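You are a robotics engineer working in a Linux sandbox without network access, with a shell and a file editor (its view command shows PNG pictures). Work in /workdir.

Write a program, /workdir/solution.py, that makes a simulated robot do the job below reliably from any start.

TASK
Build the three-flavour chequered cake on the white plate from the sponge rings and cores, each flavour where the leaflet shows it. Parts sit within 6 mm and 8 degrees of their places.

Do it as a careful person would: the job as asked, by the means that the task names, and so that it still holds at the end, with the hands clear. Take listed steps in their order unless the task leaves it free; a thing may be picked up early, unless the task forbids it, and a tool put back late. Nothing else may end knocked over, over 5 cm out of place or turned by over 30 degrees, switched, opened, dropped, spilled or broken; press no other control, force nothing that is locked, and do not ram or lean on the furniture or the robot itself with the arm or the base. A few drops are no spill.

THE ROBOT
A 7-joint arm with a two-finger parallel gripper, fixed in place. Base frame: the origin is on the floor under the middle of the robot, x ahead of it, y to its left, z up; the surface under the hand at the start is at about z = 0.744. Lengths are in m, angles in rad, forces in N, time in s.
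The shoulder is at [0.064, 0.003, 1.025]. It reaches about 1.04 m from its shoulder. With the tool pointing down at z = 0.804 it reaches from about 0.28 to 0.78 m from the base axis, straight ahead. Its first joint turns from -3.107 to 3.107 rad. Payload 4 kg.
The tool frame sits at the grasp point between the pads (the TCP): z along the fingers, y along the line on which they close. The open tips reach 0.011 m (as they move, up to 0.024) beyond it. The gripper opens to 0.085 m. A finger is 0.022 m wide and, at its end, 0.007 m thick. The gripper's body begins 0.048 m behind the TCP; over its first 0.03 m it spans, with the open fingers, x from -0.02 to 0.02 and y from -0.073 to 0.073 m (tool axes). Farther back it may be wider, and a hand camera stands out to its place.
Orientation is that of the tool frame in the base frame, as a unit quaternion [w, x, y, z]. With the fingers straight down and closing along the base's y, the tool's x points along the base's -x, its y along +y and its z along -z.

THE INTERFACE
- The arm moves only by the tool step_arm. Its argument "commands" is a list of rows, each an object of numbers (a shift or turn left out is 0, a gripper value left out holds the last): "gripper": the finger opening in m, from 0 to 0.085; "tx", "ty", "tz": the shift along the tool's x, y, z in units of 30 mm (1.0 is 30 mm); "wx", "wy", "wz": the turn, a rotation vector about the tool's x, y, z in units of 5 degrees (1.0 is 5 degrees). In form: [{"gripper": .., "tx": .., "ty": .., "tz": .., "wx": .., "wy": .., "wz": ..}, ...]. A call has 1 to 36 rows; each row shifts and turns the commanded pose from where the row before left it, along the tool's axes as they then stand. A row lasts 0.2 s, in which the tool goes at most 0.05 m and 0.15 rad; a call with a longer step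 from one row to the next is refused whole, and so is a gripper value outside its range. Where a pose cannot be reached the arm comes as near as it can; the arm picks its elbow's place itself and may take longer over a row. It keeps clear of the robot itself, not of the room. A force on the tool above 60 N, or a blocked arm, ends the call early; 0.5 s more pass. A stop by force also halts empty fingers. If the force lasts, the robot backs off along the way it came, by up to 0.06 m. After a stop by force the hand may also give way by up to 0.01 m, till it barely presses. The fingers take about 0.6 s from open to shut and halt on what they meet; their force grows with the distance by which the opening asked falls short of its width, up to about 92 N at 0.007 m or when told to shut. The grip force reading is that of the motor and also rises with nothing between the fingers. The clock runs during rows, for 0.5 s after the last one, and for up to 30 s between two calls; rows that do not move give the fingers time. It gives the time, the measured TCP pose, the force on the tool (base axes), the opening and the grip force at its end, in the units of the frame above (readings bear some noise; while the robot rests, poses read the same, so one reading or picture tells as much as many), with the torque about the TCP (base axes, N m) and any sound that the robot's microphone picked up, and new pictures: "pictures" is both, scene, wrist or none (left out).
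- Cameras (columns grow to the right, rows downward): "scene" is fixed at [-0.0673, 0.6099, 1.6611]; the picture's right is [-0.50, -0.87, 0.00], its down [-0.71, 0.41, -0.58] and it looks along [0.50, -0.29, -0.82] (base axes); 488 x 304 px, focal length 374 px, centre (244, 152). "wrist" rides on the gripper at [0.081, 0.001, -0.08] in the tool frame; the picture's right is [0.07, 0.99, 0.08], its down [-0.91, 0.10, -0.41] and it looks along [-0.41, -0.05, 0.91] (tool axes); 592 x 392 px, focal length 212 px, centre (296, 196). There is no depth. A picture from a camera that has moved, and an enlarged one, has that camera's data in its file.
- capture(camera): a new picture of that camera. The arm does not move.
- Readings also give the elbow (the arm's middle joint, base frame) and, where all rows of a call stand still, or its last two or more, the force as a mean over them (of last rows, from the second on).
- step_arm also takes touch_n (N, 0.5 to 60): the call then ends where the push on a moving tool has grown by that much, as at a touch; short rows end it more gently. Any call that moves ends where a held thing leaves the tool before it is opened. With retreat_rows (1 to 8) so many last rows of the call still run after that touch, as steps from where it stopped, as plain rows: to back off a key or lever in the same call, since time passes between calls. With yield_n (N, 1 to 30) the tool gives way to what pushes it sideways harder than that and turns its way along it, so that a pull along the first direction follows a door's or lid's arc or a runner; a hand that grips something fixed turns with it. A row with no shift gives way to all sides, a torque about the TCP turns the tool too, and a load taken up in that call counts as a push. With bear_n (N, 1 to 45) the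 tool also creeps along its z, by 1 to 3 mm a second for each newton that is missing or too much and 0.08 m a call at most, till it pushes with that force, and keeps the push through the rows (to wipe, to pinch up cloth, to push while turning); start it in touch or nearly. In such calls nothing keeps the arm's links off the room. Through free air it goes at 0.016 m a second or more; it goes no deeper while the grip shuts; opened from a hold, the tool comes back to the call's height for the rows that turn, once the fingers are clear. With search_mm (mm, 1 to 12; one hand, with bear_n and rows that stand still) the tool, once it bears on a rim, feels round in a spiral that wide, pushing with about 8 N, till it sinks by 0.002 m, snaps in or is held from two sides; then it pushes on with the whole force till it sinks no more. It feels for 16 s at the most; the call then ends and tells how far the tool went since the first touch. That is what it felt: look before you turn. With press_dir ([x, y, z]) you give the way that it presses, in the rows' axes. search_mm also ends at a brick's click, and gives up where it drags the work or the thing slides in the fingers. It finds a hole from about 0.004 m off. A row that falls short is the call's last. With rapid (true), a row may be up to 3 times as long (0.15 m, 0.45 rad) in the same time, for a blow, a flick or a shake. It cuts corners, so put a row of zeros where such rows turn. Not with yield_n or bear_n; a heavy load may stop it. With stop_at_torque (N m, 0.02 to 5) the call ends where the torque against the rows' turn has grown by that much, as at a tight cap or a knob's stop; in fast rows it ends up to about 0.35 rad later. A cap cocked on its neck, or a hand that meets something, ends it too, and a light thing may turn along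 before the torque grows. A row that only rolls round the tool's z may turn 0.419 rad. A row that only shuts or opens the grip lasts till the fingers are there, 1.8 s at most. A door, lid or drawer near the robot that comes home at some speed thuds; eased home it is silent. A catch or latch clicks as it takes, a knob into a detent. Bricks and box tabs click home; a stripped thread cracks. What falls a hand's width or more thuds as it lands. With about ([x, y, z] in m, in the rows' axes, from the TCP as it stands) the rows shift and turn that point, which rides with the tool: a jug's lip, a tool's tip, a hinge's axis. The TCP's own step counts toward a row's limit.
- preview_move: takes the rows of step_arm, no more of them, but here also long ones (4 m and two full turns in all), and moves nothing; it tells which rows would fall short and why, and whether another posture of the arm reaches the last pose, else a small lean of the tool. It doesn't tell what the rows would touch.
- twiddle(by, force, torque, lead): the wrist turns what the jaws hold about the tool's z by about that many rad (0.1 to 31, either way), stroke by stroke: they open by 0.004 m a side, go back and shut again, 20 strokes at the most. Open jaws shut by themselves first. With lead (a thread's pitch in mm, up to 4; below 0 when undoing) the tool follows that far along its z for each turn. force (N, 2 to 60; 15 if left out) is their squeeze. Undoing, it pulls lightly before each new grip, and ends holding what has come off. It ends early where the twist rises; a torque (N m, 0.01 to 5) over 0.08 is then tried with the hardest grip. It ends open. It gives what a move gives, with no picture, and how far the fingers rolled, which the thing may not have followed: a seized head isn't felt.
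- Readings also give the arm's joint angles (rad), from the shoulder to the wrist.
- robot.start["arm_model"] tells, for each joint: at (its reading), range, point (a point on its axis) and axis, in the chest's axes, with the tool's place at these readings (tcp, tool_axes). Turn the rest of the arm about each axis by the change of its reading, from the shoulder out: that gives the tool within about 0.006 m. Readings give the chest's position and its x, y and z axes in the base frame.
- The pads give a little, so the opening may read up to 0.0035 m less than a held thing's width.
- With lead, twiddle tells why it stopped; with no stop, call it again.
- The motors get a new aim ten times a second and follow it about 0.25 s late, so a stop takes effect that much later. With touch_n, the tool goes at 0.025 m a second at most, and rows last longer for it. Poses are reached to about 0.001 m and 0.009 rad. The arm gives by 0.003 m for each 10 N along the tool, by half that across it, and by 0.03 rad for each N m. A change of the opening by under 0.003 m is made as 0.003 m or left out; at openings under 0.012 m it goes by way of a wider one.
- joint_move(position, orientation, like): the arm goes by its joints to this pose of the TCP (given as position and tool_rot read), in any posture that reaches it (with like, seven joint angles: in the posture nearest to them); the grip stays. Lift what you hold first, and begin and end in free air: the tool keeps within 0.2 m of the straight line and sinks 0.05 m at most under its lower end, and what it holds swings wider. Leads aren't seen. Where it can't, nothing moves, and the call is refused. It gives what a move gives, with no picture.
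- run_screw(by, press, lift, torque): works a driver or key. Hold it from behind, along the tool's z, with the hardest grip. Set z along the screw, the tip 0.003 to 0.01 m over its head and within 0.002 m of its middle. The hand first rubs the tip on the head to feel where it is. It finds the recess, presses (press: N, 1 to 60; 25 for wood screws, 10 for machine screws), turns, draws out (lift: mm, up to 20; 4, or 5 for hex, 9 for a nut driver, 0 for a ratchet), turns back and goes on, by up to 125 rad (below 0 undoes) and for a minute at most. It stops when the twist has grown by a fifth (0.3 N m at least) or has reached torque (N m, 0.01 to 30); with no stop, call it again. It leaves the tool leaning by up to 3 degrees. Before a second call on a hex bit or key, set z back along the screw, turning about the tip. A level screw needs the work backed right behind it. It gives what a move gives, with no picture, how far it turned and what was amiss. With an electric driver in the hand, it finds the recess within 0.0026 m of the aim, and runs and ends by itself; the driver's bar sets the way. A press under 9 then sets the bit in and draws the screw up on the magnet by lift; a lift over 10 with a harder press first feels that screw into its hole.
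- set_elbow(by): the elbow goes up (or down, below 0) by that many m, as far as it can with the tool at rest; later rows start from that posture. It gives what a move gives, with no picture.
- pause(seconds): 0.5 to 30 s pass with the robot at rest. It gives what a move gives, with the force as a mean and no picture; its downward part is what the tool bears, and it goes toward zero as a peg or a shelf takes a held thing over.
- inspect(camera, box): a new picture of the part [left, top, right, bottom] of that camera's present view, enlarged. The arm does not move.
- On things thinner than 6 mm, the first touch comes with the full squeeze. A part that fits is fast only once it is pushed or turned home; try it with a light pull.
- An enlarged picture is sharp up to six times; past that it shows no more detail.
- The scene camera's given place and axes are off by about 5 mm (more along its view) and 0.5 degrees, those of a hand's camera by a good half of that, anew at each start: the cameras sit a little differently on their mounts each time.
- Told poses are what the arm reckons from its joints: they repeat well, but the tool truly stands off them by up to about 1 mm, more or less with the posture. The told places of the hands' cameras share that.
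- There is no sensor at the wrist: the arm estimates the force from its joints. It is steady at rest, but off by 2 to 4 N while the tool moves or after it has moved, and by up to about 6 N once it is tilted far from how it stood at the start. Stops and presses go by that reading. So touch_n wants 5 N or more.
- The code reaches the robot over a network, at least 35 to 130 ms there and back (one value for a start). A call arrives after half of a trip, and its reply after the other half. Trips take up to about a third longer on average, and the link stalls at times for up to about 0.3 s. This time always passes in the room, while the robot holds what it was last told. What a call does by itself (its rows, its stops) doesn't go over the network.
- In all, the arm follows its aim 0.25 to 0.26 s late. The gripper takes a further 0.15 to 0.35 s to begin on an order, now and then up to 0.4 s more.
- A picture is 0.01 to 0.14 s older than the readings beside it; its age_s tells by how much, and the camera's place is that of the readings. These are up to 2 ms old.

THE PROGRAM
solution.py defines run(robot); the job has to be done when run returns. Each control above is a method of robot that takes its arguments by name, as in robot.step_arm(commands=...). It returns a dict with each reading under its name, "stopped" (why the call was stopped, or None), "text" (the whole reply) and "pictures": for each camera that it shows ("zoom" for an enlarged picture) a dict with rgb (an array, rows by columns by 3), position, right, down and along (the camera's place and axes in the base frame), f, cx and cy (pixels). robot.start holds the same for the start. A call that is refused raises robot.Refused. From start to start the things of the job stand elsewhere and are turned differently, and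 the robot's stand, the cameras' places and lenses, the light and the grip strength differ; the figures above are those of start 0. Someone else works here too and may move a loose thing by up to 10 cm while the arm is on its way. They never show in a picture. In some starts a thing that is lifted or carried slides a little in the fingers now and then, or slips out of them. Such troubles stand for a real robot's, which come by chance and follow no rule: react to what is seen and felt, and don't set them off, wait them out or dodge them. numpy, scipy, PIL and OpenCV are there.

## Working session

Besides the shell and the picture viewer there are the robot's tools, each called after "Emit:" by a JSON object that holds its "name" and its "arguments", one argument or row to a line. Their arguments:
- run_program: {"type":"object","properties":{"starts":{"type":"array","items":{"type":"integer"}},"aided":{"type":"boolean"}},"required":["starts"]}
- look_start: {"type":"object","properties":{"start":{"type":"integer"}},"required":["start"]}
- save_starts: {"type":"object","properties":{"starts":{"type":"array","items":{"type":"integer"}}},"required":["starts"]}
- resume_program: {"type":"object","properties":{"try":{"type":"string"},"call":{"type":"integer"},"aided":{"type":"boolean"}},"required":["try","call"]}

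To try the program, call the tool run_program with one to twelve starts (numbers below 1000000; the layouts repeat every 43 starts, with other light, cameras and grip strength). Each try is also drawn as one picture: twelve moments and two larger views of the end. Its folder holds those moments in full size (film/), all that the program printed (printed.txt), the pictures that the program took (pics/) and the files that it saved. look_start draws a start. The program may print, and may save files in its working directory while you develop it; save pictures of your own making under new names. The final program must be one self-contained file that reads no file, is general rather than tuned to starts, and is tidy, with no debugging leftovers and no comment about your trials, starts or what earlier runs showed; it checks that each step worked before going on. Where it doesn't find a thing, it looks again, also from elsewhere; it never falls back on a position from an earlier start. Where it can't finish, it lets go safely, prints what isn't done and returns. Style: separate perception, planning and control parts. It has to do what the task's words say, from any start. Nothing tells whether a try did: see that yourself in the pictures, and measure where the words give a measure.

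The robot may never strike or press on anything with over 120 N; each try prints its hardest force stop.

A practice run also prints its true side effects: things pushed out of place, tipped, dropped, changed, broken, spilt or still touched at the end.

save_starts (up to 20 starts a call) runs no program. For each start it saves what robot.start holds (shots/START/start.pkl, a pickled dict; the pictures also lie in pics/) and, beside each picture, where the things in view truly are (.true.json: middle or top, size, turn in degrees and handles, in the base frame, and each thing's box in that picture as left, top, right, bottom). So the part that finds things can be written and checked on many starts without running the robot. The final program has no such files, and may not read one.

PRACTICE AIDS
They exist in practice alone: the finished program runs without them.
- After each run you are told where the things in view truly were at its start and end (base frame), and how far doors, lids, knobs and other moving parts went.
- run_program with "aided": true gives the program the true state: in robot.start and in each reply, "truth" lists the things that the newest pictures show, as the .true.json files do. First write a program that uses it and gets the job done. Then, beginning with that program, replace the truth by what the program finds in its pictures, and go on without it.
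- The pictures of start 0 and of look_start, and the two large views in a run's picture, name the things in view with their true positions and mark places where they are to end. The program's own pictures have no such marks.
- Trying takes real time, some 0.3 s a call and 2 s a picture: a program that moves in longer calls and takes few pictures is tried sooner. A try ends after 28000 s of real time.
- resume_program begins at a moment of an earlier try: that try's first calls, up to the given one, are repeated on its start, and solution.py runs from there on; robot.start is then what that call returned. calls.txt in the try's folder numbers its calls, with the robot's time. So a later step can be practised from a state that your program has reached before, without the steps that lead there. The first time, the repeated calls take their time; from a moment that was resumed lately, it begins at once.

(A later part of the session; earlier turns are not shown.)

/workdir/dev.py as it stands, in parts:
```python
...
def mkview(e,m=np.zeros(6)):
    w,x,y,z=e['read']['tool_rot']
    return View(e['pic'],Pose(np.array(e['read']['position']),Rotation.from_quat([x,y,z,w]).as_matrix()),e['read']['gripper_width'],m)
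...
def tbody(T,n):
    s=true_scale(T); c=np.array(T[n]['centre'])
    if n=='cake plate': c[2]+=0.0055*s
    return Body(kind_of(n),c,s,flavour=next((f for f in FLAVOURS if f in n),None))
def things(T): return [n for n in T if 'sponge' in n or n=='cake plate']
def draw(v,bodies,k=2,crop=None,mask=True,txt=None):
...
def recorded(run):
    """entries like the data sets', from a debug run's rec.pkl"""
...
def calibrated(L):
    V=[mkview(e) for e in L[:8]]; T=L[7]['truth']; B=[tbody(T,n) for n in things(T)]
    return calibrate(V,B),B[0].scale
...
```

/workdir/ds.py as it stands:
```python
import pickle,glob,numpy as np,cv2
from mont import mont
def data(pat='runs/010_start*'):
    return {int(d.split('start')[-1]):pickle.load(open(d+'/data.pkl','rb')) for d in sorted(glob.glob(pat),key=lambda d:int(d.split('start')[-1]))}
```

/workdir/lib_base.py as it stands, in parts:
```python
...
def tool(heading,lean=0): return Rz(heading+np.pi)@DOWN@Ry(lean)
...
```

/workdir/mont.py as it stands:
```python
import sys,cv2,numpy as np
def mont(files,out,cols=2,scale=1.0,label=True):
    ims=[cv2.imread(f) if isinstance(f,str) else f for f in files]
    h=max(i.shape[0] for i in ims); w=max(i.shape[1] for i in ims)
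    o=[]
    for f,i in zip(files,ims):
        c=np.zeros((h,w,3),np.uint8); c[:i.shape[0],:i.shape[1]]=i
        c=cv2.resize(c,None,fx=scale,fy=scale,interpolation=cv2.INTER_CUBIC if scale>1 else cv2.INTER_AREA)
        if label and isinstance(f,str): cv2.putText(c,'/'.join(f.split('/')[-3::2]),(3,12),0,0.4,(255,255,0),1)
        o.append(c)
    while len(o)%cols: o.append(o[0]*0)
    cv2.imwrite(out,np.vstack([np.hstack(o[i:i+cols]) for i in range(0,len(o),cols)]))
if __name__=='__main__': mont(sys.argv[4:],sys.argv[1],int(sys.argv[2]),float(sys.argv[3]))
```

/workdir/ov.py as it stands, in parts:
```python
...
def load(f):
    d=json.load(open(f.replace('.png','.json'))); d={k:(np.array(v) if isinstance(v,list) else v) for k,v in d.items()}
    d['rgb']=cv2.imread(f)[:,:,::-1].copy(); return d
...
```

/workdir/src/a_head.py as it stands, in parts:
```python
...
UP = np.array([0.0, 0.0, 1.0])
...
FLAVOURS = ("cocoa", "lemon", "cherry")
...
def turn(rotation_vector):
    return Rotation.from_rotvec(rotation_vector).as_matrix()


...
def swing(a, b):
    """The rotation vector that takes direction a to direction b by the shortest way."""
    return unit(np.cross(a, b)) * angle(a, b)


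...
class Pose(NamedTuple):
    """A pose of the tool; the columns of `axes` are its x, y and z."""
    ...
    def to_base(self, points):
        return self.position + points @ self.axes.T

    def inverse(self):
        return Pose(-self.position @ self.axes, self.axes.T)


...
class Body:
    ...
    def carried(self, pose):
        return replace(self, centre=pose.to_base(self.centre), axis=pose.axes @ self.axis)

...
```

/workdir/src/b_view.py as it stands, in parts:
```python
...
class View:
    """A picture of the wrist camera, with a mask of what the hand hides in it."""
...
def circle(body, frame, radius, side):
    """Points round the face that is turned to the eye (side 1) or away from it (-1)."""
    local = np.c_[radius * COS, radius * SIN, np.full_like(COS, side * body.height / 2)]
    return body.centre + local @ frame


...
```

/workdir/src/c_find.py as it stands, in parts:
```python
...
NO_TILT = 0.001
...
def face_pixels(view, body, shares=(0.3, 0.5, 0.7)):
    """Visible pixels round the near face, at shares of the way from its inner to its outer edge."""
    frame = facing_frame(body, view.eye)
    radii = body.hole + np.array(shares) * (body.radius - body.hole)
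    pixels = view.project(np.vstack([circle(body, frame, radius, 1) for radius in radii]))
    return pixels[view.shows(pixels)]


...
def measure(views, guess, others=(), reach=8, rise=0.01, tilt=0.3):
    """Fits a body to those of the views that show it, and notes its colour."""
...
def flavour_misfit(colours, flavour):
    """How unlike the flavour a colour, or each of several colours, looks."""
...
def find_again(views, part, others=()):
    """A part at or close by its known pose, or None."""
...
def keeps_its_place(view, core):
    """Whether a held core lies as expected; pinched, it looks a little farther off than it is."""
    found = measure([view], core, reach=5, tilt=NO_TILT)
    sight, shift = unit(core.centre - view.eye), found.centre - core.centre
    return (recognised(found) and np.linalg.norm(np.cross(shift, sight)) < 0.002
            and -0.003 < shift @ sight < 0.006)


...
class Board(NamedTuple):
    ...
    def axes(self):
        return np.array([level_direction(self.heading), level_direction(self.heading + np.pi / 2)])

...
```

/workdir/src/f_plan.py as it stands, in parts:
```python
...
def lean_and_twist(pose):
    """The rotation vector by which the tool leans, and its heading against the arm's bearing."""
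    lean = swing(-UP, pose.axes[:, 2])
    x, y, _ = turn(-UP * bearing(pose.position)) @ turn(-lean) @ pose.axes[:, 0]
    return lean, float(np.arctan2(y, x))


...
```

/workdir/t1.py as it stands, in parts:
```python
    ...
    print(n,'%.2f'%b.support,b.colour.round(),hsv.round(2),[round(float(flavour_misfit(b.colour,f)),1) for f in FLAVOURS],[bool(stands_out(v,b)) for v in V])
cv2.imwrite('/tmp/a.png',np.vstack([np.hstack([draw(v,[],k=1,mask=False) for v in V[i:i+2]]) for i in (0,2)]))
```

Emit:
{"name": "save_starts", "arguments": {
  "starts": [294818,481181,723745,512014,209897,480067,389510,769201,130824,441328,447435,432472,251142,111264,210853,436905,682737,228658,69473,115140]
}}

```text
shots/294818: start.pkl, pics/000_scene.true.json, pics/000_wrist.true.json
shots/481181: start.pkl, pics/000_scene.true.json, pics/000_wrist.true.json
shots/723745: start.pkl, pics/000_scene.true.json, pics/000_wrist.true.json
shots/512014: start.pkl, pics/000_scene.true.json, pics/000_wrist.true.json
shots/209897: start.pkl, pics/000_scene.true.json, pics/000_wrist.true.json
shots/480067: start.pkl, pics/000_scene.true.json, pics/000_wrist.true.json
shots/389510: start.pkl, pics/000_scene.true.json, pics/000_wrist.true.json
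shots/769201: start.pkl, pics/000_scene.true.json, pics/000_wrist.true.json
shots/130824: start.pkl, pics/000_scene.true.json, pics/000_wrist.true.json
shots/441328: start.pkl, pics/000_scene.true.json, pics/000_wrist.true.json
shots/447435: start.pkl, pics/000_scene.true.json, pics/000_wrist.true.json
shots/432472: start.pkl, pics/000_scene.true.json, pics/000_wrist.true.json
shots/251142: start.pkl, pics/000_scene.true.json, pics/000_wrist.true.json
shots/111264: start.pkl, pics/000_scene.true.json, pics/000_wrist.true.json
shots/210853: start.pkl, pics/000_scene.true.json, pics/000_wrist.true.json
shots/436905: start.pkl, pics/000_scene.true.json, pics/000_wrist.true.json
shots/682737: start.pkl, pics/000_scene.true.json, pics/000_wrist.true.json
shots/228658: start.pkl, pics/000_scene.true.json, pics/000_wrist.true.json
shots/69473: start.pkl, pics/000_scene.true.json, pics/000_wrist.true.json
shots/115140: start.pkl, pics/000_scene.true.json, pics/000_wrist.true.json
```

Emit:
{"name": "save_starts", "arguments": {
  "starts": [847401,752802,572977,45884,335490,837946,485519,353596,643116,595344,206238,79561,47183,696527,471939,292802,185045,795818,188143,584174]
}}

```text
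shots/847401: start.pkl, pics/000_scene.true.json, pics/000_wrist.true.json
shots/752802: start.pkl, pics/000_scene.true.json, pics/000_wrist.true.json
shots/572977: start.pkl, pics/000_scene.true.json, pics/000_wrist.true.json
shots/45884: start.pkl, pics/000_scene.true.json, pics/000_wrist.true.json
shots/335490: start.pkl, pics/000_scene.true.json, pics/000_wrist.true.json
shots/837946: start.pkl, pics/000_scene.true.json, pics/000_wrist.true.json
shots/485519: start.pkl, pics/000_scene.true.json, pics/000_wrist.true.json
shots/353596: start.pkl, pics/000_scene.true.json, pics/000_wrist.true.json
shots/643116: start.pkl, pics/000_scene.true.json, pics/000_wrist.true.json
shots/595344: start.pkl, pics/000_scene.true.json, pics/000_wrist.true.json
shots/206238: start.pkl, pics/000_scene.true.json, pics/000_wrist.true.json
shots/79561: start.pkl, pics/000_scene.true.json, pics/000_wrist.true.json
shots/47183: start.pkl, pics/000_scene.true.json, pics/000_wrist.true.json
shots/696527: start.pkl, pics/000_scene.true.json, pics/000_wrist.true.json
shots/471939: start.pkl, pics/000_scene.true.json, pics/000_wrist.true.json
shots/292802: start.pkl, pics/000_scene.true.json, pics/000_wrist.true.json
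shots/185045: start.pkl, pics/000_scene.true.json, pics/000_wrist.true.json
shots/795818: start.pkl, pics/000_scene.true.json, pics/000_wrist.true.json
shots/188143: start.pkl, pics/000_scene.true.json, pics/000_wrist.true.json
shots/584174: start.pkl, pics/000_scene.true.json, pics/000_wrist.true.json
```

```bash
cd /workdir; export OMP_NUM_THREADS=1 OPENBLAS_NUM_THREADS=1; cat > cols.py <<'E'
from dev import *
import json,os
R=[]
for d in glob.glob('shots/*'):
    if not os.path.exists(d+'/start.pkl'): continue
    st=pickle.load(open(d+'/start.pkl','rb'))
    for cam in ('wrist','scene'):
        T={t['name']:t for t in json.load(open(f'{d}/pics/000_{cam}.true.json'))['things']}
        v=mkview(dict(read=st,pic=st['pictures'][cam]))
        if 'cake plate' not in T: continue
        for n in things(T):
            if 'box' not in T[n]: continue
            b=measure([v],tbody(T,n))
            if b.support<0.55 or len(face_pixels(v,b))<60: continue
            R.append((int(d[6:]),cam,b.flavour or 'plate',b.kind,b.colour,b.support))
pickle.dump(R,open('cols.pkl','wb'))
E
python3 cols.py; cat > t2.py <<'E'
from dev import *
R=pickle.load(open('cols.pkl','rb')); print(len(R))
im=np.full((560,1300,3),60,'u1')
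for s,cam,f,k,c,sup in R:
    if f=='plate': continue
    h,sa,v=cv2.cvtColor(np.float32(c).reshape(1,1,3)/255,cv2.COLOR_RGB2HSV).ravel(); h=(h+180)%360-180
    col=dict(cocoa=(255,160,60),lemon=(0,255,255),cherry=(80,80,255))[f]
    x=int((h+50)*5)
    cv2.circle(im,(x,int(20-np.log(v)*280)),2,col,-1 if cam=='wrist' else 1)
    cv2.circle(im,(650+x,int(20+sa*500)),2,col,-1 if cam=='wrist' else 1)
for h in range(-40,80,20):
    for o in (0,650): cv2.putText(im,str(h),(o+(h+50)*5-8,550),0,.4,(255,255,255)); cv2.line(im,(o+(h+50)*5,0),(o+(h+50)*5,535),(90,90,90))
for l in np.arange(0,1.9,.25): cv2.putText(im,'%.2f'%-l,(0,int(24+l*280)),0,.4,(255,255,255))
for l in np.arange(0,1.1,.2): cv2.putText(im,'%.1f'%l,(650,int(24+l*500)),0,.4,(255,255,255))
cv2.imwrite('/tmp/a.png',im)
W={}
for s,cam,f,k,c,sup in R:
    if cam=='wrist' and f!='plate': W[s]=max(W.get(s,(0,)),(round(float(flavour_misfit(c,f)),1),f,c.round().tolist()))
for s,w in sorted(W.items(),key=lambda x:-x[1][0])[:22]: print(s,s%43,w)
E
python3 t2.py
```

```text
3110
595344 9 (19.4, 'lemon', [226.0, 240.0, 202.0])
584174 19 (19.2, 'lemon', [209.0, 246.0, 144.0])
682737 26 (10.0, 'cherry', [198.0, 170.0, 180.0])
760850 8 (9.3, 'lemon', [142.0, 116.0, 13.0])
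256001 22 (8.1, 'lemon', [207.0, 214.0, 177.0])
5 5 (7.6, 'cherry', [254.0, 187.0, 205.0])
41928 3 (7.3, 'cherry', [254.0, 146.0, 174.0])
826957 24 (7.1, 'cocoa', [195.0, 122.0, 40.0])
518585 5 (6.9, 'cherry', [253.0, 166.0, 187.0])
20 20 (6.4, 'cherry', [241.0, 127.0, 154.0])
500979 29 (6.4, 'lemon', [173.0, 129.0, 51.0])
130824 18 (6.1, 'cherry', [167.0, 114.0, 77.0])
486314 27 (6.0, 'cocoa', [181.0, 125.0, 74.0])
445999 3 (5.8, 'cherry', [255.0, 185.0, 200.0])
29 29 (5.8, 'cherry', [174.0, 112.0, 64.0])
15 15 (5.8, 'lemon', [182.0, 127.0, 34.0])
524910 9 (5.6, 'cherry', [154.0, 88.0, 56.0])
153298 3 (5.2, 'lemon', [230.0, 242.0, 135.0])
26544 13 (5.2, 'lemon', [241.0, 245.0, 208.0])
611124 8 (5.1, 'cocoa', [153.0, 88.0, 49.0])
111264 23 (5.1, 'lemon', [168.0, 165.0, 45.0])
740374 0 (4.9, 'cocoa', [175.0, 102.0, 26.0])
```

View /tmp/a.png

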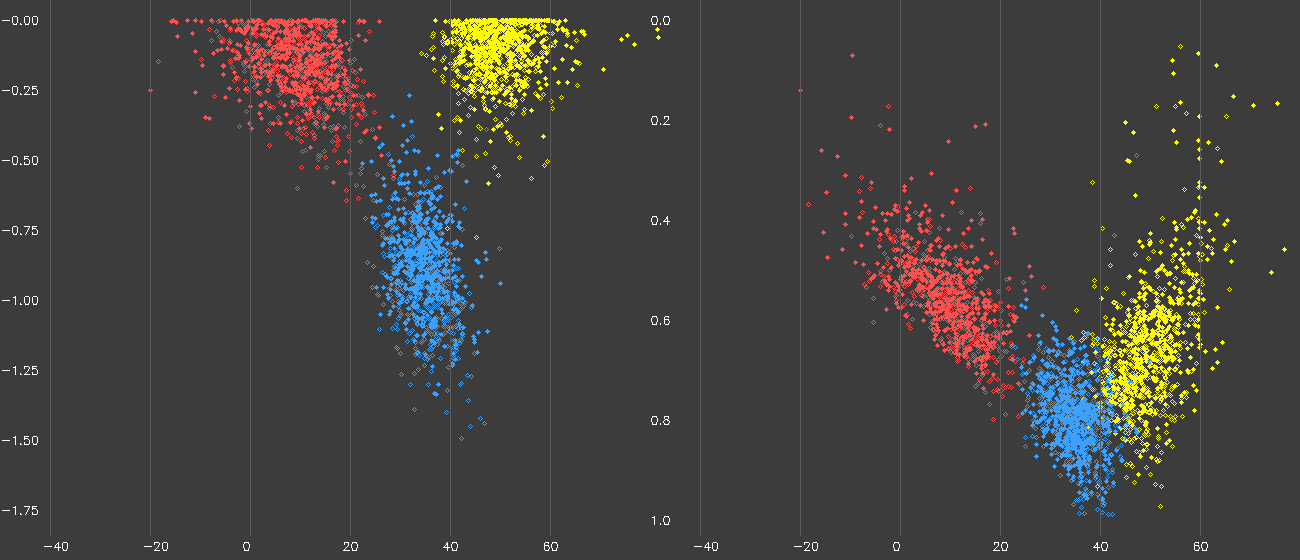

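```bash
cd /workdir && python3 - <<'E'
import cv2,numpy as np
from mont import mont
ims=[cv2.imread(f'runs/026_start607/pics/{n:03d}_wrist.png') for n in (102,105,116,118,126,128)]
mont([i[70:392,130:460] for i in ims],'/tmp/a.png',3,1.3)
E
grep -n -A28 "fetch \[('core', 'cocoa')" runs/027_start607/printed.txt | sed -e 's/ q \[[^]]*\]//' | cut -c1-150
```

```text
115:> fetch [('core', 'cocoa')]
116-   step_arm 9 140.7 [0.3681, -0.1068, 0.8569] w 0.0852 0.0 F [0.2, -0.8, 1.2] 
117-   pic 70
118-   step_arm 7 142.8 [0.3846, 0.0323, 0.8571] w 0.0852 0.1 F [-0.6, -1.3, -0.2] 
119-   pic 72
120-< plan_grasp 0.2s cocoa sponge core err [ 0.5  0.1 -0.1] sup 0.89 tilt 31/31 lean 16 twist 0 pitch 15
121-   step_arm 7 145.0 [0.4274, -0.0436, 0.8122] w 0.0572 0.0 F [-0.9, 0.9, 1.5] 
122-   pic 74
123-> grasp []
124-   step_arm 3 146.3 [0.4273, -0.0437, 0.812] w 0.0572 0.2 F [-0.9, 1.0, 1.4] 
125-   step_arm 9 148.7 [0.4363, -0.0446, 0.7799] w 0.0572 0.1 F [-1.0, -0.6, 1.6] 
126-   step_arm 1 150.2 [0.4362, -0.0446, 0.7804] w 0.0439 1.8 F [-1.4, -0.4, 2.4] 
127-   pause 0 151.3 [0.4362, -0.0446, 0.7804] w 0.0439 2.1 F [-1.4, -0.4, 2.6] 
128-   step_arm 6 153.0 [0.4368, -0.0445, 0.8304] w 0.0439 1.8 F [-1.0, -0.1, 0.8] 
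129-   pic 80
130-> check_hold []
131-< keeps_its_place 0.0s True
132-< check_hold 0.0s cocoa sponge core err [ 0.1  0.2 -0.1] sup 0.89 tilt 31/31 in hand [ 2.3 -0.1 26.2]
133-> deliver []
134-   step_arm 11 155.9 [0.6405, -0.0894, 0.8457] w 0.0439 2.1 F [-1.8, 1.3, 0.5] 
135-   pic 82
136-> check_hold []
137-< keeps_its_place 0.0s True
138-< check_hold 0.0s cocoa sponge core err [ 0.1  0.6 -0.2] sup 0.89 tilt 0/0 in hand [ 2.3 -0.1 26.2]
139-< find_stack 0.0s [0.7 0.  0. ]
140-> put []
141-   step_arm 3 157.2 [0.6419, -0.0897, 0.8458] w 0.0439 1.6 F [-1.5, 0.9, 0.0] 
142-   step_arm 9 159.6 [0.6422, -0.0895, 0.8116] w 0.0439 1.4 F [-2.5, 0.9, 0.2] 
143-   step_arm 1 160.6 [0.6423, -0.0895, 0.8118] w 0.0536 0.0 F [-2.6, 0.9, 0.4] 
```

View /tmp/a.png

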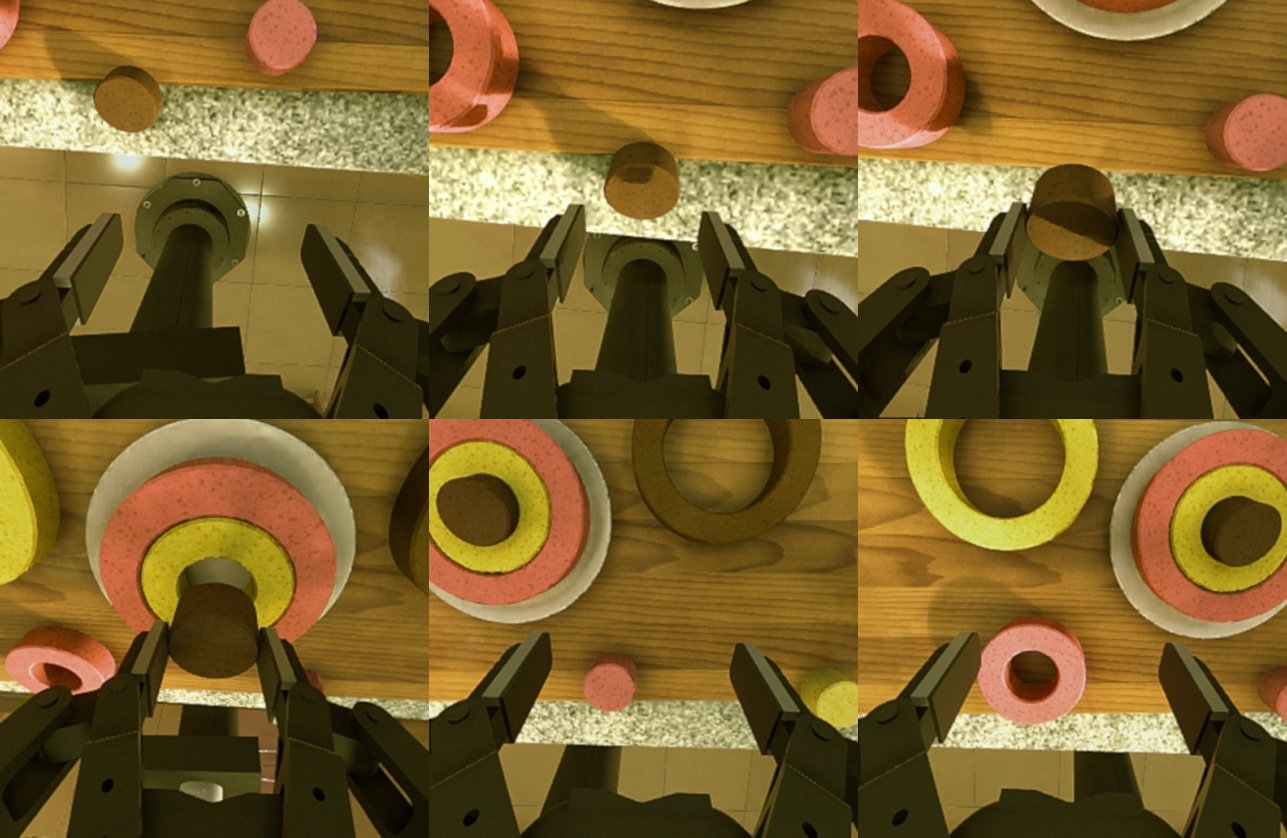

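```bash
cd /workdir && export OMP_NUM_THREADS=1 OPENBLAS_NUM_THREADS=1; cat >> dev.py <<'E'
import json
def picview(run,n,like,m=np.zeros(6),opening=0.085):
    """a view from an unaided run's picture; `like` is an uncorrected view of the same start"""
    p=json.load(open(f'{run}/pics/{n:03d}_wrist.json')); p['rgb']=cv2.imread(f'{run}/pics/{n:03d}_wrist.png')[...,::-1].copy()
    A=np.array([p['right'],p['down'],p['along']]); R=A.T@like.axes@like.tool.axes; R=Rotation.from_matrix(R).as_matrix()
    return View(p,Pose(p['position']-R@like.tool.inverse().to_base(like.eye),R),opening,m)
E
cat > t1.py <<'E'
from dev import *
L=recorded('runs/027_start607'); m,s=calibrated(L); T=L[7]['truth']; like=mkview(L[0]); r='runs/026_start607'
V=[picview(r,n,like,m,o) for n,o in ((100,.085),(102,.085),(105,.057))]
b=find_again(V,tbody(T,'cocoa sponge core')); print(b.centre,b.axis,b.support)
ax=V[-1].tool.axes.T@b.axis; held=replace(b,centre=np.array([2.3,0,26.2])/1e3,axis=ax)
ims=[]
D={e['tag']:e for e in L}
for v in [picview(r,n,like,m,.044) for n in (116,118)]+[mkview(D[t],m) for t in (80,82)]:
    e=held.carried(v.tool); f=measure([v],e,reach=5,tilt=NO_TILT); g=find_again([v],e)
    print(keeps_its_place(v,e),'%.2f'%f.support,((f.centre-e.centre)*1e3).round(1),'| free %.2f'%g.support,((g.centre-e.centre)*1e3).round(1),np.degrees(swing(e.axis,g.axis)).round())
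    ims.append(draw(v,[e],4,(e.centre,45),False))
cv2.imwrite('/tmp/a.png',np.hstack(ims))
V=[picview(r,n,like,m) for n in (126,128)]
g=find_again(V,replace(b,centre=np.array([0.639,-0.089,0.789]),axis=UP)); print(g.centre,g.axis,np.degrees(g.tilt),g.support)
E
python3 t1.py
```

```text
[ 0.4454131  -0.04489544  0.75524756] [-0.44062441  0.02436999  0.89736071] 0.7927377983833996
True 0.86 [-1.4 -0.3 -1.6] | free 0.89 [-1.3 -0.2 -1.7] [-1.  1. -0.]
True 0.86 [-2.2 -0.1 -1.2] | free 0.92 [-1.6 -0.  -0.3] [-2. -3.  0.]
True 0.87 [-1.8  0.1 -4.4] | free 0.87 [-1.8  0.1 -4.7] [0. 1. 0.]
True 0.85 [-4.   0.3 -3.3] | free 0.86 [-3.9  0.2 -3.3] [ 1. -0. -0.]
[ 0.63983788 -0.08950437  0.78927285] [-0.37158688 -0.02087115  0.92816355] 21.849667339146865 0.7313267512184732
```

View /tmp/a.png

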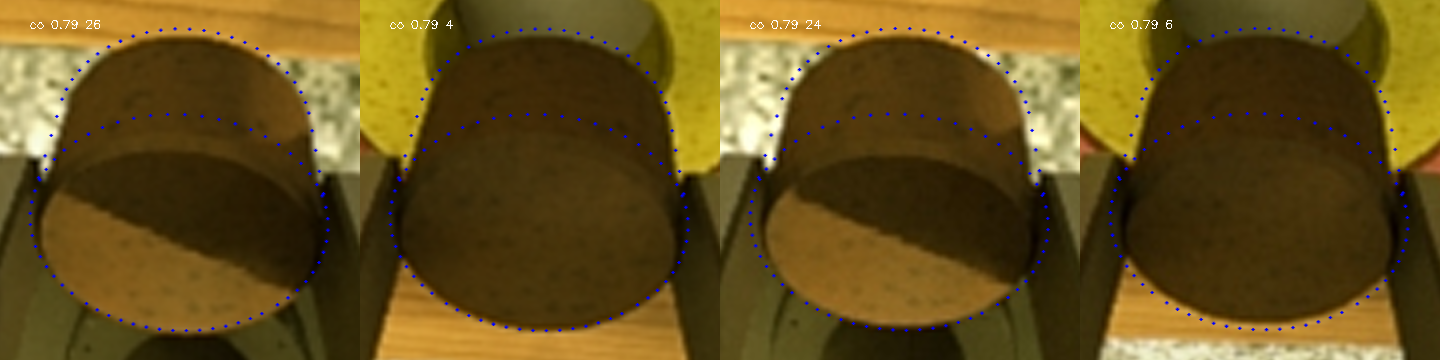

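```bash
cd /workdir && export OMP_NUM_THREADS=1 OPENBLAS_NUM_THREADS=1; cat > t1.py <<'E'
from dev import *
L=recorded('runs/027_start607'); m,s=calibrated(L); T=L[7]['truth']; like=mkview(L[0]); r='runs/026_start607'
D={e['tag']:e for e in L}
for v in [picview(r,n,like,m,.044) for n in (105,116,118)]+[mkview(D[t],m) for t in (74,80,82)]:
    print(v.tool.position.round(4),np.degrees(lean_and_twist(v.tool)[0]).round(1))
for V in ([picview(r,n,like,m,o) for n,o in ((100,.085),(102,.085),(105,.057))],[mkview(D[t],m) for t in (70,72,74)]):
  for t in (20,24,28,31,34,38):
    g=replace(tbody(T,'cocoa sponge core'),axis=turn([0,-np.radians(t),0])@UP)
    a=measure(V[:2],g); b=measure(V,a); c=measure(V,b); print(t,*['%.1f %.2f %s'%(np.degrees(x.tilt),x.support,x.centre.round(4)) for x in (a,b,c)])
E
python3 t1.py; grep -h "plan_grasp" runs/0{15,16,18,19,20,21,22,24,27}_*/printed.txt | grep core | grep -v "/0 lean" | cut -c18-120
```

```text
[ 0.4243 -0.0461  0.8116] [  0.6 -18.1   0. ]
[ 0.4347 -0.045   0.8291] [  1.1 -18.1   0. ]
[ 0.6405 -0.0903  0.8447] [ 3.6 12.  -0. ]
[ 0.4274 -0.0436  0.8122] [ -0.7 -16.    0. ]
[ 0.4368 -0.0445  0.8304] [ -0.3 -15.9   0. ]
[ 0.6405 -0.0894  0.8457] [ 2.8 14.7 -0. ]
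20 30.4 0.85 [ 0.4452 -0.0449  0.7558] 30.9 0.87 [ 0.4452 -0.0449  0.7557] 30.9 0.87 [ 0.4452 -0.0449  0.7557]
24 30.7 0.85 [ 0.4452 -0.0449  0.7558] 30.9 0.87 [ 0.4452 -0.0449  0.7557] 30.9 0.87 [ 0.4452 -0.0449  0.7557]
28 31.0 0.84 [ 0.4452 -0.0449  0.7559] 30.9 0.87 [ 0.4452 -0.0449  0.7557] 30.9 0.87 [ 0.4452 -0.0449  0.7557]
31 31.8 0.83 [ 0.4451 -0.0449  0.7559] 30.9 0.87 [ 0.4452 -0.0449  0.7557] 30.9 0.87 [ 0.4452 -0.0449  0.7557]
34 33.3 0.82 [ 0.445  -0.045   0.7558] 31.4 0.86 [ 0.4451 -0.0449  0.7557] 30.9 0.87 [ 0.4452 -0.0449  0.7557]
38 33.9 0.82 [ 0.445  -0.045   0.7558] 31.8 0.85 [ 0.4451 -0.0449  0.7557] 30.9 0.87 [ 0.4452 -0.0449  0.7557]
20 30.4 0.88 [ 0.4455 -0.0448  0.7556] 30.9 0.87 [ 0.4455 -0.0448  0.7555] 30.9 0.87 [ 0.4455 -0.0448  0.7555]
24 30.5 0.88 [ 0.4455 -0.0448  0.7556] 30.9 0.87 [ 0.4455 -0.0448  0.7556] 30.9 0.87 [ 0.4455 -0.0448  0.7555]
28 30.7 0.88 [ 0.4455 -0.0448  0.7556] 30.9 0.87 [ 0.4455 -0.0448  0.7556] 30.9 0.87 [ 0.4455 -0.0448  0.7555]
31 30.8 0.87 [ 0.4455 -0.0448  0.7556] 30.9 0.87 [ 0.4455 -0.0448  0.7555] 30.9 0.87 [ 0.4455 -0.0448  0.7555]
34 32.1 0.84 [ 0.4454 -0.0449  0.7557] 30.9 0.87 [ 0.4455 -0.0448  0.7555] 30.9 0.87 [ 0.4455 -0.0448  0.7555]
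38 33.9 0.83 [ 0.4453 -0.0449  0.7557] 31.1 0.87 [ 0.4454 -0.0448  0.7555] 30.9 0.87 [ 0.4455 -0.0448  0.7555]
 lemon sponge core err [ 0.6  0.1 -0.2] sup 0.95 tilt 38/39 lean 17 twist 21 pitch 55
 cherry sponge core err [-0.2 -0.3  0.5] sup 0.93 tilt 26/27 lean 16 twist -0 pitch 10
 cherry sponge core err [-0.2  0.4 -0.1] sup 0.92 tilt 26/26 lean 6 twist 10 pitch 20
 cherry sponge core err [-0.6  0.3 -1.2] sup 0.68 tilt 44/51 lean 10 twist 11 pitch 35
 cocoa sponge core err [-0.4  0.7  0.3] sup 0.89 tilt 33/33 lean 18 twist 0 pitch 15
 cocoa sponge core err [-0.1  0.4 -0.3] sup 0.90 tilt 25/25 lean 15 twist -10 pitch 10
 cherry sponge core err [-0.2  0.3 -0.4] sup 0.96 tilt 27/28 lean 22 twist -10 pitch 5
 lemon sponge core err [ 0.1 -0.4  0.7] sup 0.87 tilt 28/30 lean 8 twist -12 pitch 30
 cherry sponge core err [ 1.7  0.2 -0.1] sup 0.90 tilt 43/44 lean 18 twist -10 pitch 25
 lemon sponge core err [-0.4 -0.3 -0.4] sup 0.88 tilt 30/30 lean 10 twist -0 pitch 20
 cocoa sponge core err [-0.4 -0.3  0.1] sup 0.63 tilt 0/180 lean 0 twist 40 pitch 0
 cherry sponge core err [-0.1  0.4  0.3] sup 0.92 tilt 35/36 lean 28 twist -24 pitch 60
 lemon sponge core err [ 0.1 -0.1  0. ] sup 0.91 tilt 44/44 lean 37 twist 27 pitch 80
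 cocoa sponge core err [ 0.  -1.  -0.7] sup 0.88 tilt 24/25 lean 14 twist 0 pitch 10
 cocoa sponge core err [-0.3 -1.1 -0.5] sup 0.83 tilt 28/28 lean 18 twist -10 pitch 10
 cherry sponge core err [-0.   0.2  0.3] sup 0.93 tilt 34/35 lean 9 twist 10 pitch 25
 lemon sponge core err [0.2 0.5 1. ] sup 0.90 tilt 35/36 lean 20 twist 80 pitch 15
 cherry sponge core err [-0.5 -0.6  1.5] sup 0.92 tilt 24/26 lean 20 twist -0 pitch 5
 cherry sponge core err [-0.6  0.6 -0.1] sup 0.88 tilt 0/180 lean 0 twist -0 pitch 0
 lemon sponge core err [-1.   0.2  0.5] sup 0.94 tilt 35/36 lean 10 twist -13 pitch 35
 cocoa sponge core err [ 0.5  0.1 -0.1] sup 0.89 tilt 31/31 lean 16 twist 0 pitch 15
```

```bash
cd /workdir && export OMP_NUM_THREADS=1 OPENBLAS_NUM_THREADS=1; cp -r src src_v1; cat src/y_faults.py; grep -n "^def \|^class " src/[a-h]_*.py | awk -F: '{print $1}' | uniq -c; cat > t2.py <<'E'
from dev import *
R=[(f,c) for s,cam,f,k,c,sup in pickle.load(open('cols.pkl','rb')) if f!='plate' and sup>0.65]
R+=[('cherry',np.array([254,215,236.])),('cherry',np.array([254,215,233.])),('cocoa',np.array([192,120,45.])),('cocoa',np.array([181,113,45.])),('lemon',np.array([254,247,188.]))]
F=np.array([FLAVOURS.index(f) for f,_ in R]); C=np.array([c for _,c in R])
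h,s,v=cv2.cvtColor(np.float32(C)[None]/255,cv2.COLOR_RGB2HSV)[0].T; h=(h+180)%360-180
for i,f in enumerate(FLAVOURS):
    k=F==i; print(f,'hue',h[k&(s>.45)].mean().round(1),h[k&(s>.45)].std().round(1),'logv',np.log(v[k]).mean().round(2),np.log(v[k]).std().round(2),'sat',np.percentile(s[k],[0,1,50,100]).round(2))
def ev(M,name):
    own=M[F,np.arange(len(F))]; O=M.copy(); O[F,np.arange(len(F))]=1e9; mg=O.min(0)-own
    print(name,'own',np.sort(own)[-8:].round(1),'margin',np.sort(mg)[:12].round(1),np.percentile(mg,[1,5,20]).round(1))
    return mg
ev(np.array([flavour_misfit(C,f) for f in FLAVOURS]),'old')
def new(P,ref,floor):
    return np.array([(((h-a+180)%360-180)*np.clip(s/ref,floor,1)/b)**2+((np.log(v)-c)/d)**2 for a,b,c,d in P])
for P in ([(34,7,-.85,.22),(51,7,-.1,.16),(8,9,-.14,.18)],[(34,6,-.85,.25),(50,6,-.1,.15),(8,7,-.14,.17)],[(34,7,-.85,.27),(51,7,-.1,.15),(7,7,-.14,.17)]):
  for ref,floor in ((.5,.4),(.6,.35),(.7,.3)):
    mg=ev(new(P,ref,floor),(ref,floor))
for i in np.argsort(mg)[:8]: print(R[i])
E
python3 t2.py
```

```text
# ---- fault injection for practice (not part of the final program) ----
_F = dict(rng=None, plan={}, now=None)
_MENU = MENU
def _fault_setup(job):
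    if _F['rng'] is None:
        rng = _F['rng'] = np.random.default_rng(int(job.arm.robot.start['pictures']['wrist']['rgb'].sum()) + SEED)
        for i in rng.choice(9, COUNT, replace=False):
            m = _MENU[i % 3]
            if m: _F['plan'][int(i)] = m[rng.integers(len(m))]
def _note(job, s):
    print('FAULT', s); _SUM.append('#%d %s' % (len(job.scene.cake), s))
def _drop(job, s):
    g = grip_for(job.held); _note(job, s)
    job.arm.set_opening(g.release); job.arm.robot.pause(seconds=1.0); job.arm.set_opening(g.hold)
    job.arm.aim = job.arm.pose
    raise Setback('left')
_grasp0, _travel0, _put0 = Job.grasp, Job.travel, Job.put
def _grasp(job, part, axes):
    _fault_setup(job); rng = _F['rng']
    _F['now'] = _F['plan'].pop(len(job.scene.cake), None)
    if _F['now'] == 'slide':
        d = axes @ np.array([rng.uniform(-1, 1) * (0.003 if part.hole else 0.007), 0, -rng.uniform(0.001, 0.008 if part.hole else 0.004)])
        r = turn(axes[:, 1] * rng.uniform(-0.2, 0.2))
        _note(job, 'slide %s %.0f' % ((d * 1e3).round(), np.degrees(np.linalg.norm(turn_vector(r)))))
        arm, stroke = job.arm, grasp_stroke(part, axes)
        arm.move(Pose(stroke.hover.position + d, r @ axes)); arm.feel_along(Pose(stroke.end.position + d, r @ axes)); arm.take_hold(grip_for(part))
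        job.taken = job.scene.loose.pop(part.name)
        job.held, job.has_slid = part.carried(stroke.end.inverse()), False
        arm.move(Pose(stroke.end.position + d + UP * 0.03, r @ axes), stroke.end.shifted(UP * LIFT), speed=0.08)
        job.check_hold(arm.look()); return
    _grasp0(job, part, axes)
    if _F['now'] == 'lift': _F['now'] = None; _drop(job, 'lift')
def _travel(job, goal, opening=None):
    if job.held and _F['now'] == 'carry':
        _F['now'] = None; share = _F['rng'].uniform(0.1, 1.0)
        poses = [job.arm.aim]
        for g in plan_route(job.arm.aim, goal, hand_points(job.arm.opening, job.held), job.scene.obstacles()): poses += eased(poses[-1], g, 0.15)
        poses = poses[:max(2, round(share * len(poses)))]
        job.arm.reading = job.arm.robot.step_arm(commands=[row(*p) for p in zip(poses, poses[1:])][:36])
        _drop(job, 'carry %.2f d%.0f h%.0f' % (share, 1e3 * level_distance(job.held.carried(job.arm.pose).centre, job.scene.plate.centre), 1e3 * (job.held.carried(job.arm.pose).centre[2] - job.scene.board_level)))
    _travel0(job, goal, opening)
def _put(job, stroke):
    if _F['now'] == 'offset':
        _F['now'] = None; d = level_direction(_F['rng'].uniform(0, 6.3)) * _F['rng'].uniform(0.004, 0.008)
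        _note(job, 'offset %s' % (d[:2] * 1e3).round()); stroke = Stroke(*(p.shifted(d) for p in stroke))
    _put0(job, stroke)
Job.grasp, Job.travel, Job.put = _grasp, _travel, _put
_seat0 = Job.check_seat
def _seat(job):
    if _F['now'] == 'push':
        _F['now'] = None; scene, arm = job.scene, job.arm
        for _ in range(10):
            d = level_direction(_F['rng'].uniform(0, 6.3)) * _F['rng'].uniform(0.005, 0.010)
            stroke = plan_nudge([scene.top_layer[0], Body('core', UP)], d, scene.obstacles())
            if stroke: break
        if stroke:
            _note(job, 'push %s' % (-d[:2] * 1e3).round())
            above = within_reach(stroke.hover.shifted(UP * LIFT))
            job.travel(above, SHUT); arm.feel_along(stroke.hover); arm.feel_along(stroke.end, speed=0.01); arm.move(stroke.hover, above, speed=0.08)
        else: _note(job, 'no push')
    return _seat0(job)
Job.check_seat = _seat
_plan0, _fetch0 = plan_grasp, Job.fetch
def _fetch(job, name):
    _fault_setup(job); _F['job'] = job; _fetch0(job, name)
Job.fetch = _fetch
def plan_grasp(part, seat, obstacles, failed):
    job = _F['job']
    if _F['plan'].get(len(job.scene.cake)) == 'pitch':
        for p in ([_F['rng'].choice([25, 30, 35, 40, 45])] if part.hole else (80, 70, 60)):
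            options = []
            for sg, side, spin in product((1, -1), (1, -1), np.radians(np.arange(0, 360, 10))):
                axes = turn(swing(UP, side * part.axis)) @ hand_axes(bearing(part.centre) + spin, sg * np.radians(p))
                if axes[2, 2] > -0.5: continue
                st = grasp_stroke(part, axes)
                options.append((strain([*st, st.end.shifted(UP * LIFT)]) + axes[2, 1] ** 2, st, hand_points(grip_for(part).entry), axes))
            axes, c = cheapest(options, obstacles)
            if c < 2: _note(job, 'pitch %d' % p); return axes
    return _plan0(part, seat, obstacles, failed)
     10 src/a_head.py
     13 src/b_view.py
     27 src/c_find.py
      6 src/d_leaf.py
      1 src/e_scene.py
     29 src/f_plan.py
      4 src/g_arm.py
      3 src/h_job.py
cocoa hue 34.9 4.5 logv -0.9 0.18 sat [0.56 0.63 0.79 0.99]
lemon hue 49.4 5.6 logv -0.12 0.11 sat [0.05 0.17 0.67 0.97]
cherry hue 10.5 6.6 logv -0.17 0.12 sat [0.07 0.22 0.56 0.85]
old own [12.3 13.6 16.3 18.4 19.2 19.4 20.6 33.9] margin [-32.  -15.7  -8.6  -8.2  -6.   -4.9  -4.1  -3.9  -3.8  -3.7  -2.8  -2.1] [ 1.4  7.2 13.6]
(0.5, 0.4) own [10.6 10.6 11.1 11.3 11.4 13.4 18.5 34. ] margin [-32.2 -15.8  -8.7  -8.3  -6.   -5.   -4.1  -4.   -3.8  -3.8  -2.9  -2.2] [ 1.4  6.7 13.1]
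(0.6, 0.35) own [ 9.5  9.6  9.6  9.8 10.5 10.6 18.5 34. ] margin [-32.2 -15.8  -8.3  -7.3  -6.2  -5.   -4.1  -4.   -4.   -3.1  -3.1  -2.9] [ 1.4  6.2 12.8]
(0.7, 0.3) own [ 9.1  9.3  9.5  9.8  9.8 10.6 18.5 34. ] margin [-32.2 -15.8  -8.   -6.3  -6.3  -5.   -4.7  -4.3  -4.   -4.   -3.   -2.5] [ 1.   5.5 11.8]
(0.5, 0.4) own [12.5 14.5 14.7 16.4 16.8 19.4 21.  38.6] margin [-36.4 -17.3 -12.6 -11.5  -7.6  -7.2  -6.8  -5.1  -4.7  -4.5  -4.1  -3.5] [ 0.9  6.9 12.9]
(0.6, 0.35) own [11.6 11.7 11.7 12.9 13.2 13.5 21.  38.6] margin [-36.4 -17.3 -10.9 -10.7  -7.7  -6.8  -5.8  -5.3  -4.7  -4.5  -4.1  -3.5] [ 0.9  6.5 12.7]
(0.7, 0.3) own [10.5 10.7 10.9 10.9 11.1 12.  21.  38.6] margin [-36.4 -17.3 -10.   -9.3  -7.7  -6.6  -5.5  -5.4  -4.8  -4.6  -4.4  -4.1] [ 0.5  5.8 11.8]
(0.5, 0.4) own [11.9 12.1 13.1 13.4 15.2 15.6 21.  38.5] margin [-36.8 -18.3 -13.8 -12.9  -9.4  -8.7  -8.5  -7.   -6.9  -6.3  -5.7  -5.2] [-1.2  5.1 10.3]
(0.6, 0.35) own [10.6 11.7 11.9 12.2 13.6 13.7 21.  38.5] margin [-36.8 -18.3 -12.  -11.8  -9.1  -8.4  -7.   -6.9  -6.8  -6.3  -5.7  -5.2] [-1.2  5.  10.1]
(0.7, 0.3) own [10.5 10.6 11.2 11.3 11.6 12.4 21.  38.5] margin [-36.8 -18.3 -10.9 -10.1  -8.8  -7.8  -7.2  -6.6  -5.8  -5.7  -5.7  -5.7] [-1.3  4.7  9.4]
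('lemon', array([92.78125 , 70.96338 , 19.794922], dtype=float32))
('lemon', array([117.256836,  91.9082  ,  13.105469], dtype=float32))
('cherry', array([133.66406,  92.36621,  63.51758], dtype=float32))
('cherry', array([146.15625, 105.31348,  67.94141], dtype=float32))
('cherry', array([134.58789 ,  88.59863 ,  62.441406], dtype=float32))
('cherry', array([140.86182,  90.375  ,  59.83203], dtype=float32))
('cherry', array([133.71191,  77.0625 ,  50.31543], dtype=float32))
('cherry', array([141.32617 ,  94.052734,  68.      ], dtype=float32))
```

```bash
cd /workdir && export OMP_NUM_THREADS=1 OPENBLAS_NUM_THREADS=1; cat > t2.py <<'E'
from dev import *
R0=pickle.load(open('cols.pkl','rb'))
R=[(f,c,(s,cam,k)) for s,cam,f,k,c,sup in R0 if f!='plate' and sup>0.65]
R+=[(f,np.array(c,float),(739,'w',k)) for f,c,k in [('cherry',[254,215,236],'core'),('cherry',[254,215,233],'l'),('cocoa',[192,120,45],'s'),('cocoa',[181,113,45],'core'),('lemon',[254,247,188],'l'),('lemon',[254,242,122],'core')]]
F=np.array([FLAVOURS.index(r[0]) for r in R]); C=np.array([r[1] for r in R]); N=np.arange(len(F))
h,s,v=cv2.cvtColor(np.float32(C)[None]/255,cv2.COLOR_RGB2HSV)[0].T; h=(h+180)%360-180
G={}
for i,r in enumerate(R): G.setdefault(r[2],[]).append(i)
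def ev(M,name):
    own=M[F,N]; O=M.copy(); O[F,N]=1e9; mg=O.min(0)-own
    sw=sorted(M[F[i],j]+M[F[j],i]-own[i]-own[j] for g in G.values() for i in g for j in g if i<j)
    print(name,'own',np.sort(own)[-6:].round(1),'margin',np.sort(mg)[:10].round(1),np.percentile(mg,[1,5,20]).round(1),'swap',np.round(sw[:5],1),'739',own[-6:].round(1),mg[-6:].round(1))
    return mg
ev(np.array([flavour_misfit(C,f) for f in FLAVOURS]),'old')
X=np.c_[(C[:,0]-C[:,1])/C.max(1),(C[:,1]-C[:,2])/C.max(1),np.log(v)]
for i in range(3): print(X[F==i].mean(0).round(3),X[F==i].std(0).round(3),np.corrcoef(X[F==i].T)[[0,0,1],[1,2,2]].round(2))
ev(np.array([(((X-X[F==i].mean(0))/X[F==i].std(0))**2).sum(1) for i in range(3)])/2,'diag')
ev(np.array([np.einsum('ni,ij,nj->n',X-X[F==i].mean(0),np.linalg.inv(np.cov(X[F==i].T)),X-X[F==i].mean(0)) for i in range(3)])/2,'qda')
def new(P,ref=.5,floor=.4):
    return np.array([(((h-a+180)%360-180)*np.clip(s/ref,floor,1)/b)**2+((np.log(v)-c)/d)**2+((s-e)/g)**2 for a,b,c,d,e,g in P])
for P in ([(35,6,-.88,.24,.8,.1),(50,7,-.12,.16,.6,.3),(9,8,-.16,.18,.45,.2)],[(35,6,-.88,.26,.8,.1),(50,7,-.12,.16,.55,.35),(9,8,-.16,.18,.45,.18)],[(35,6,-.88,.26,.8,.1),(50,6.5,-.12,.16,.55,.3),(9,8,-.16,.18,.45,.2)]):
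    mg=ev(new(P),'hsv')
for i in np.argsort(mg)[:8]: print(R[i])
E
python3 t2.py
```

```text
old own [16.3 18.4 19.2 19.4 20.6 33.9] margin [-32.  -15.7  -8.6  -8.2  -6.   -4.9  -4.1  -3.9  -3.8  -3.7] [ 1.4  7.2 13.6] swap [-1.2 15.9 18.3 20.  22.2] 739 [20.6 16.3  6.9  5.7  0.5  0.6] [83.9 76.2  0.   1.6 22.2 22.8]
[ 0.33   0.464 -0.897] [0.056 0.082 0.181] [-0.5   0.24 -0.32]
[ 0.114  0.532 -0.116] [0.072 0.107 0.109] [ 0.14 -0.15 -0.23]
[ 0.454  0.094 -0.17 ] [0.065 0.076 0.125] [-0.   -0.06 -0.36]
diag own [13.5 13.8 14.1 18.  20.2 35.1] margin [-32.9 -14.7  -5.4  -5.2  -4.9  -3.   -2.1  -1.4  -1.4  -1. ] [ 1.8  8.  14. ] swap [-1.1 13.4 13.7 15.4 17.2] 739 [14.1 13.8  6.5  5.6  5.1  1.1] [ 3.   2.7  2.1  3.  18.6 23.9]
qda own [12.9 13.3 14.8 18.4 18.5 35.3] margin [-33.8 -13.5  -4.3  -3.2  -2.3  -2.1  -2.1  -1.8  -1.7  -0.6] [ 1.4  6.9 12.5] swap [-1.6 11.9 12.8 14.8 15.1] 739 [13.3 12.9  5.8  4.7  4.3  0.9] [ 4.1  3.8  2.7  2.9 20.  33. ]
hsv own [11.3 12.3 12.6 14.7 18.2 32.7] margin [-31.  -14.2  -3.5  -3.1  -2.3  -1.3  -1.1  -0.8  -0.2  -0.2] [ 2.6  8.1 14.8] swap [-1.1 11.1 11.4 14.7 16. ] 739 [7.2 6.3 6.8 5.9 1.9 1. ] [17.6 16.1  2.2  4.3  8.2 30.8]
hsv own [11.3 12.2 12.4 14.5 18.2 32.8] margin [-31.1 -14.3  -5.   -2.5  -2.2  -1.8  -1.4  -0.9  -0.9  -0.3] [ 2.5  7.5 13.8] swap [-1.1 12.  12.4 15.6 16.1] 739 [7.7 6.8 5.9 5.2 1.3 1. ] [16.2 14.7  3.2  5.2  9.  28.9]
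hsv own [11.3 14.1 14.4 16.8 18.6 33.1] margin [-31.5 -14.7  -4.   -2.9  -2.3  -2.1  -1.6  -1.4  -1.4  -0.5] [ 2.5  7.4 13.8] swap [-1.1 11.8 12.2 16.3 16.6] 739 [7.2 6.3 5.9 5.2 1.5 1. ] [20.7 18.8  4.3  5.   8.5 28.8]
('lemon', array([92.78125 , 70.96338 , 19.794922], dtype=float32), (774702, 'scene', 'core'))
('lemon', array([117.256836,  91.9082  ,  13.105469], dtype=float32), (179595, 'scene', 'core'))
('cherry', array([167.32129 ,  84.177734,  24.657227], dtype=float32), (760850, 'scene', 'small ring'))
('lemon', array([142.31592 , 115.987305,  12.847168], dtype=float32), (760850, 'wrist', 'small ring'))
('cocoa', array([180.91309, 124.7832 ,  73.99219], dtype=float32), (486314, 'wrist', 'core'))
('lemon', array([159.75342 , 125.038086,  40.27002 ], dtype=float32), (809748, 'scene', 'core'))
('lemon', array([182.24023, 126.77637,  33.5542 ], dtype=float32), (15, 'wrist', 'core'))
('lemon', array([173.24414, 129.20898,  51.0459 ], dtype=float32), (500979, 'wrist', 'core'))
```

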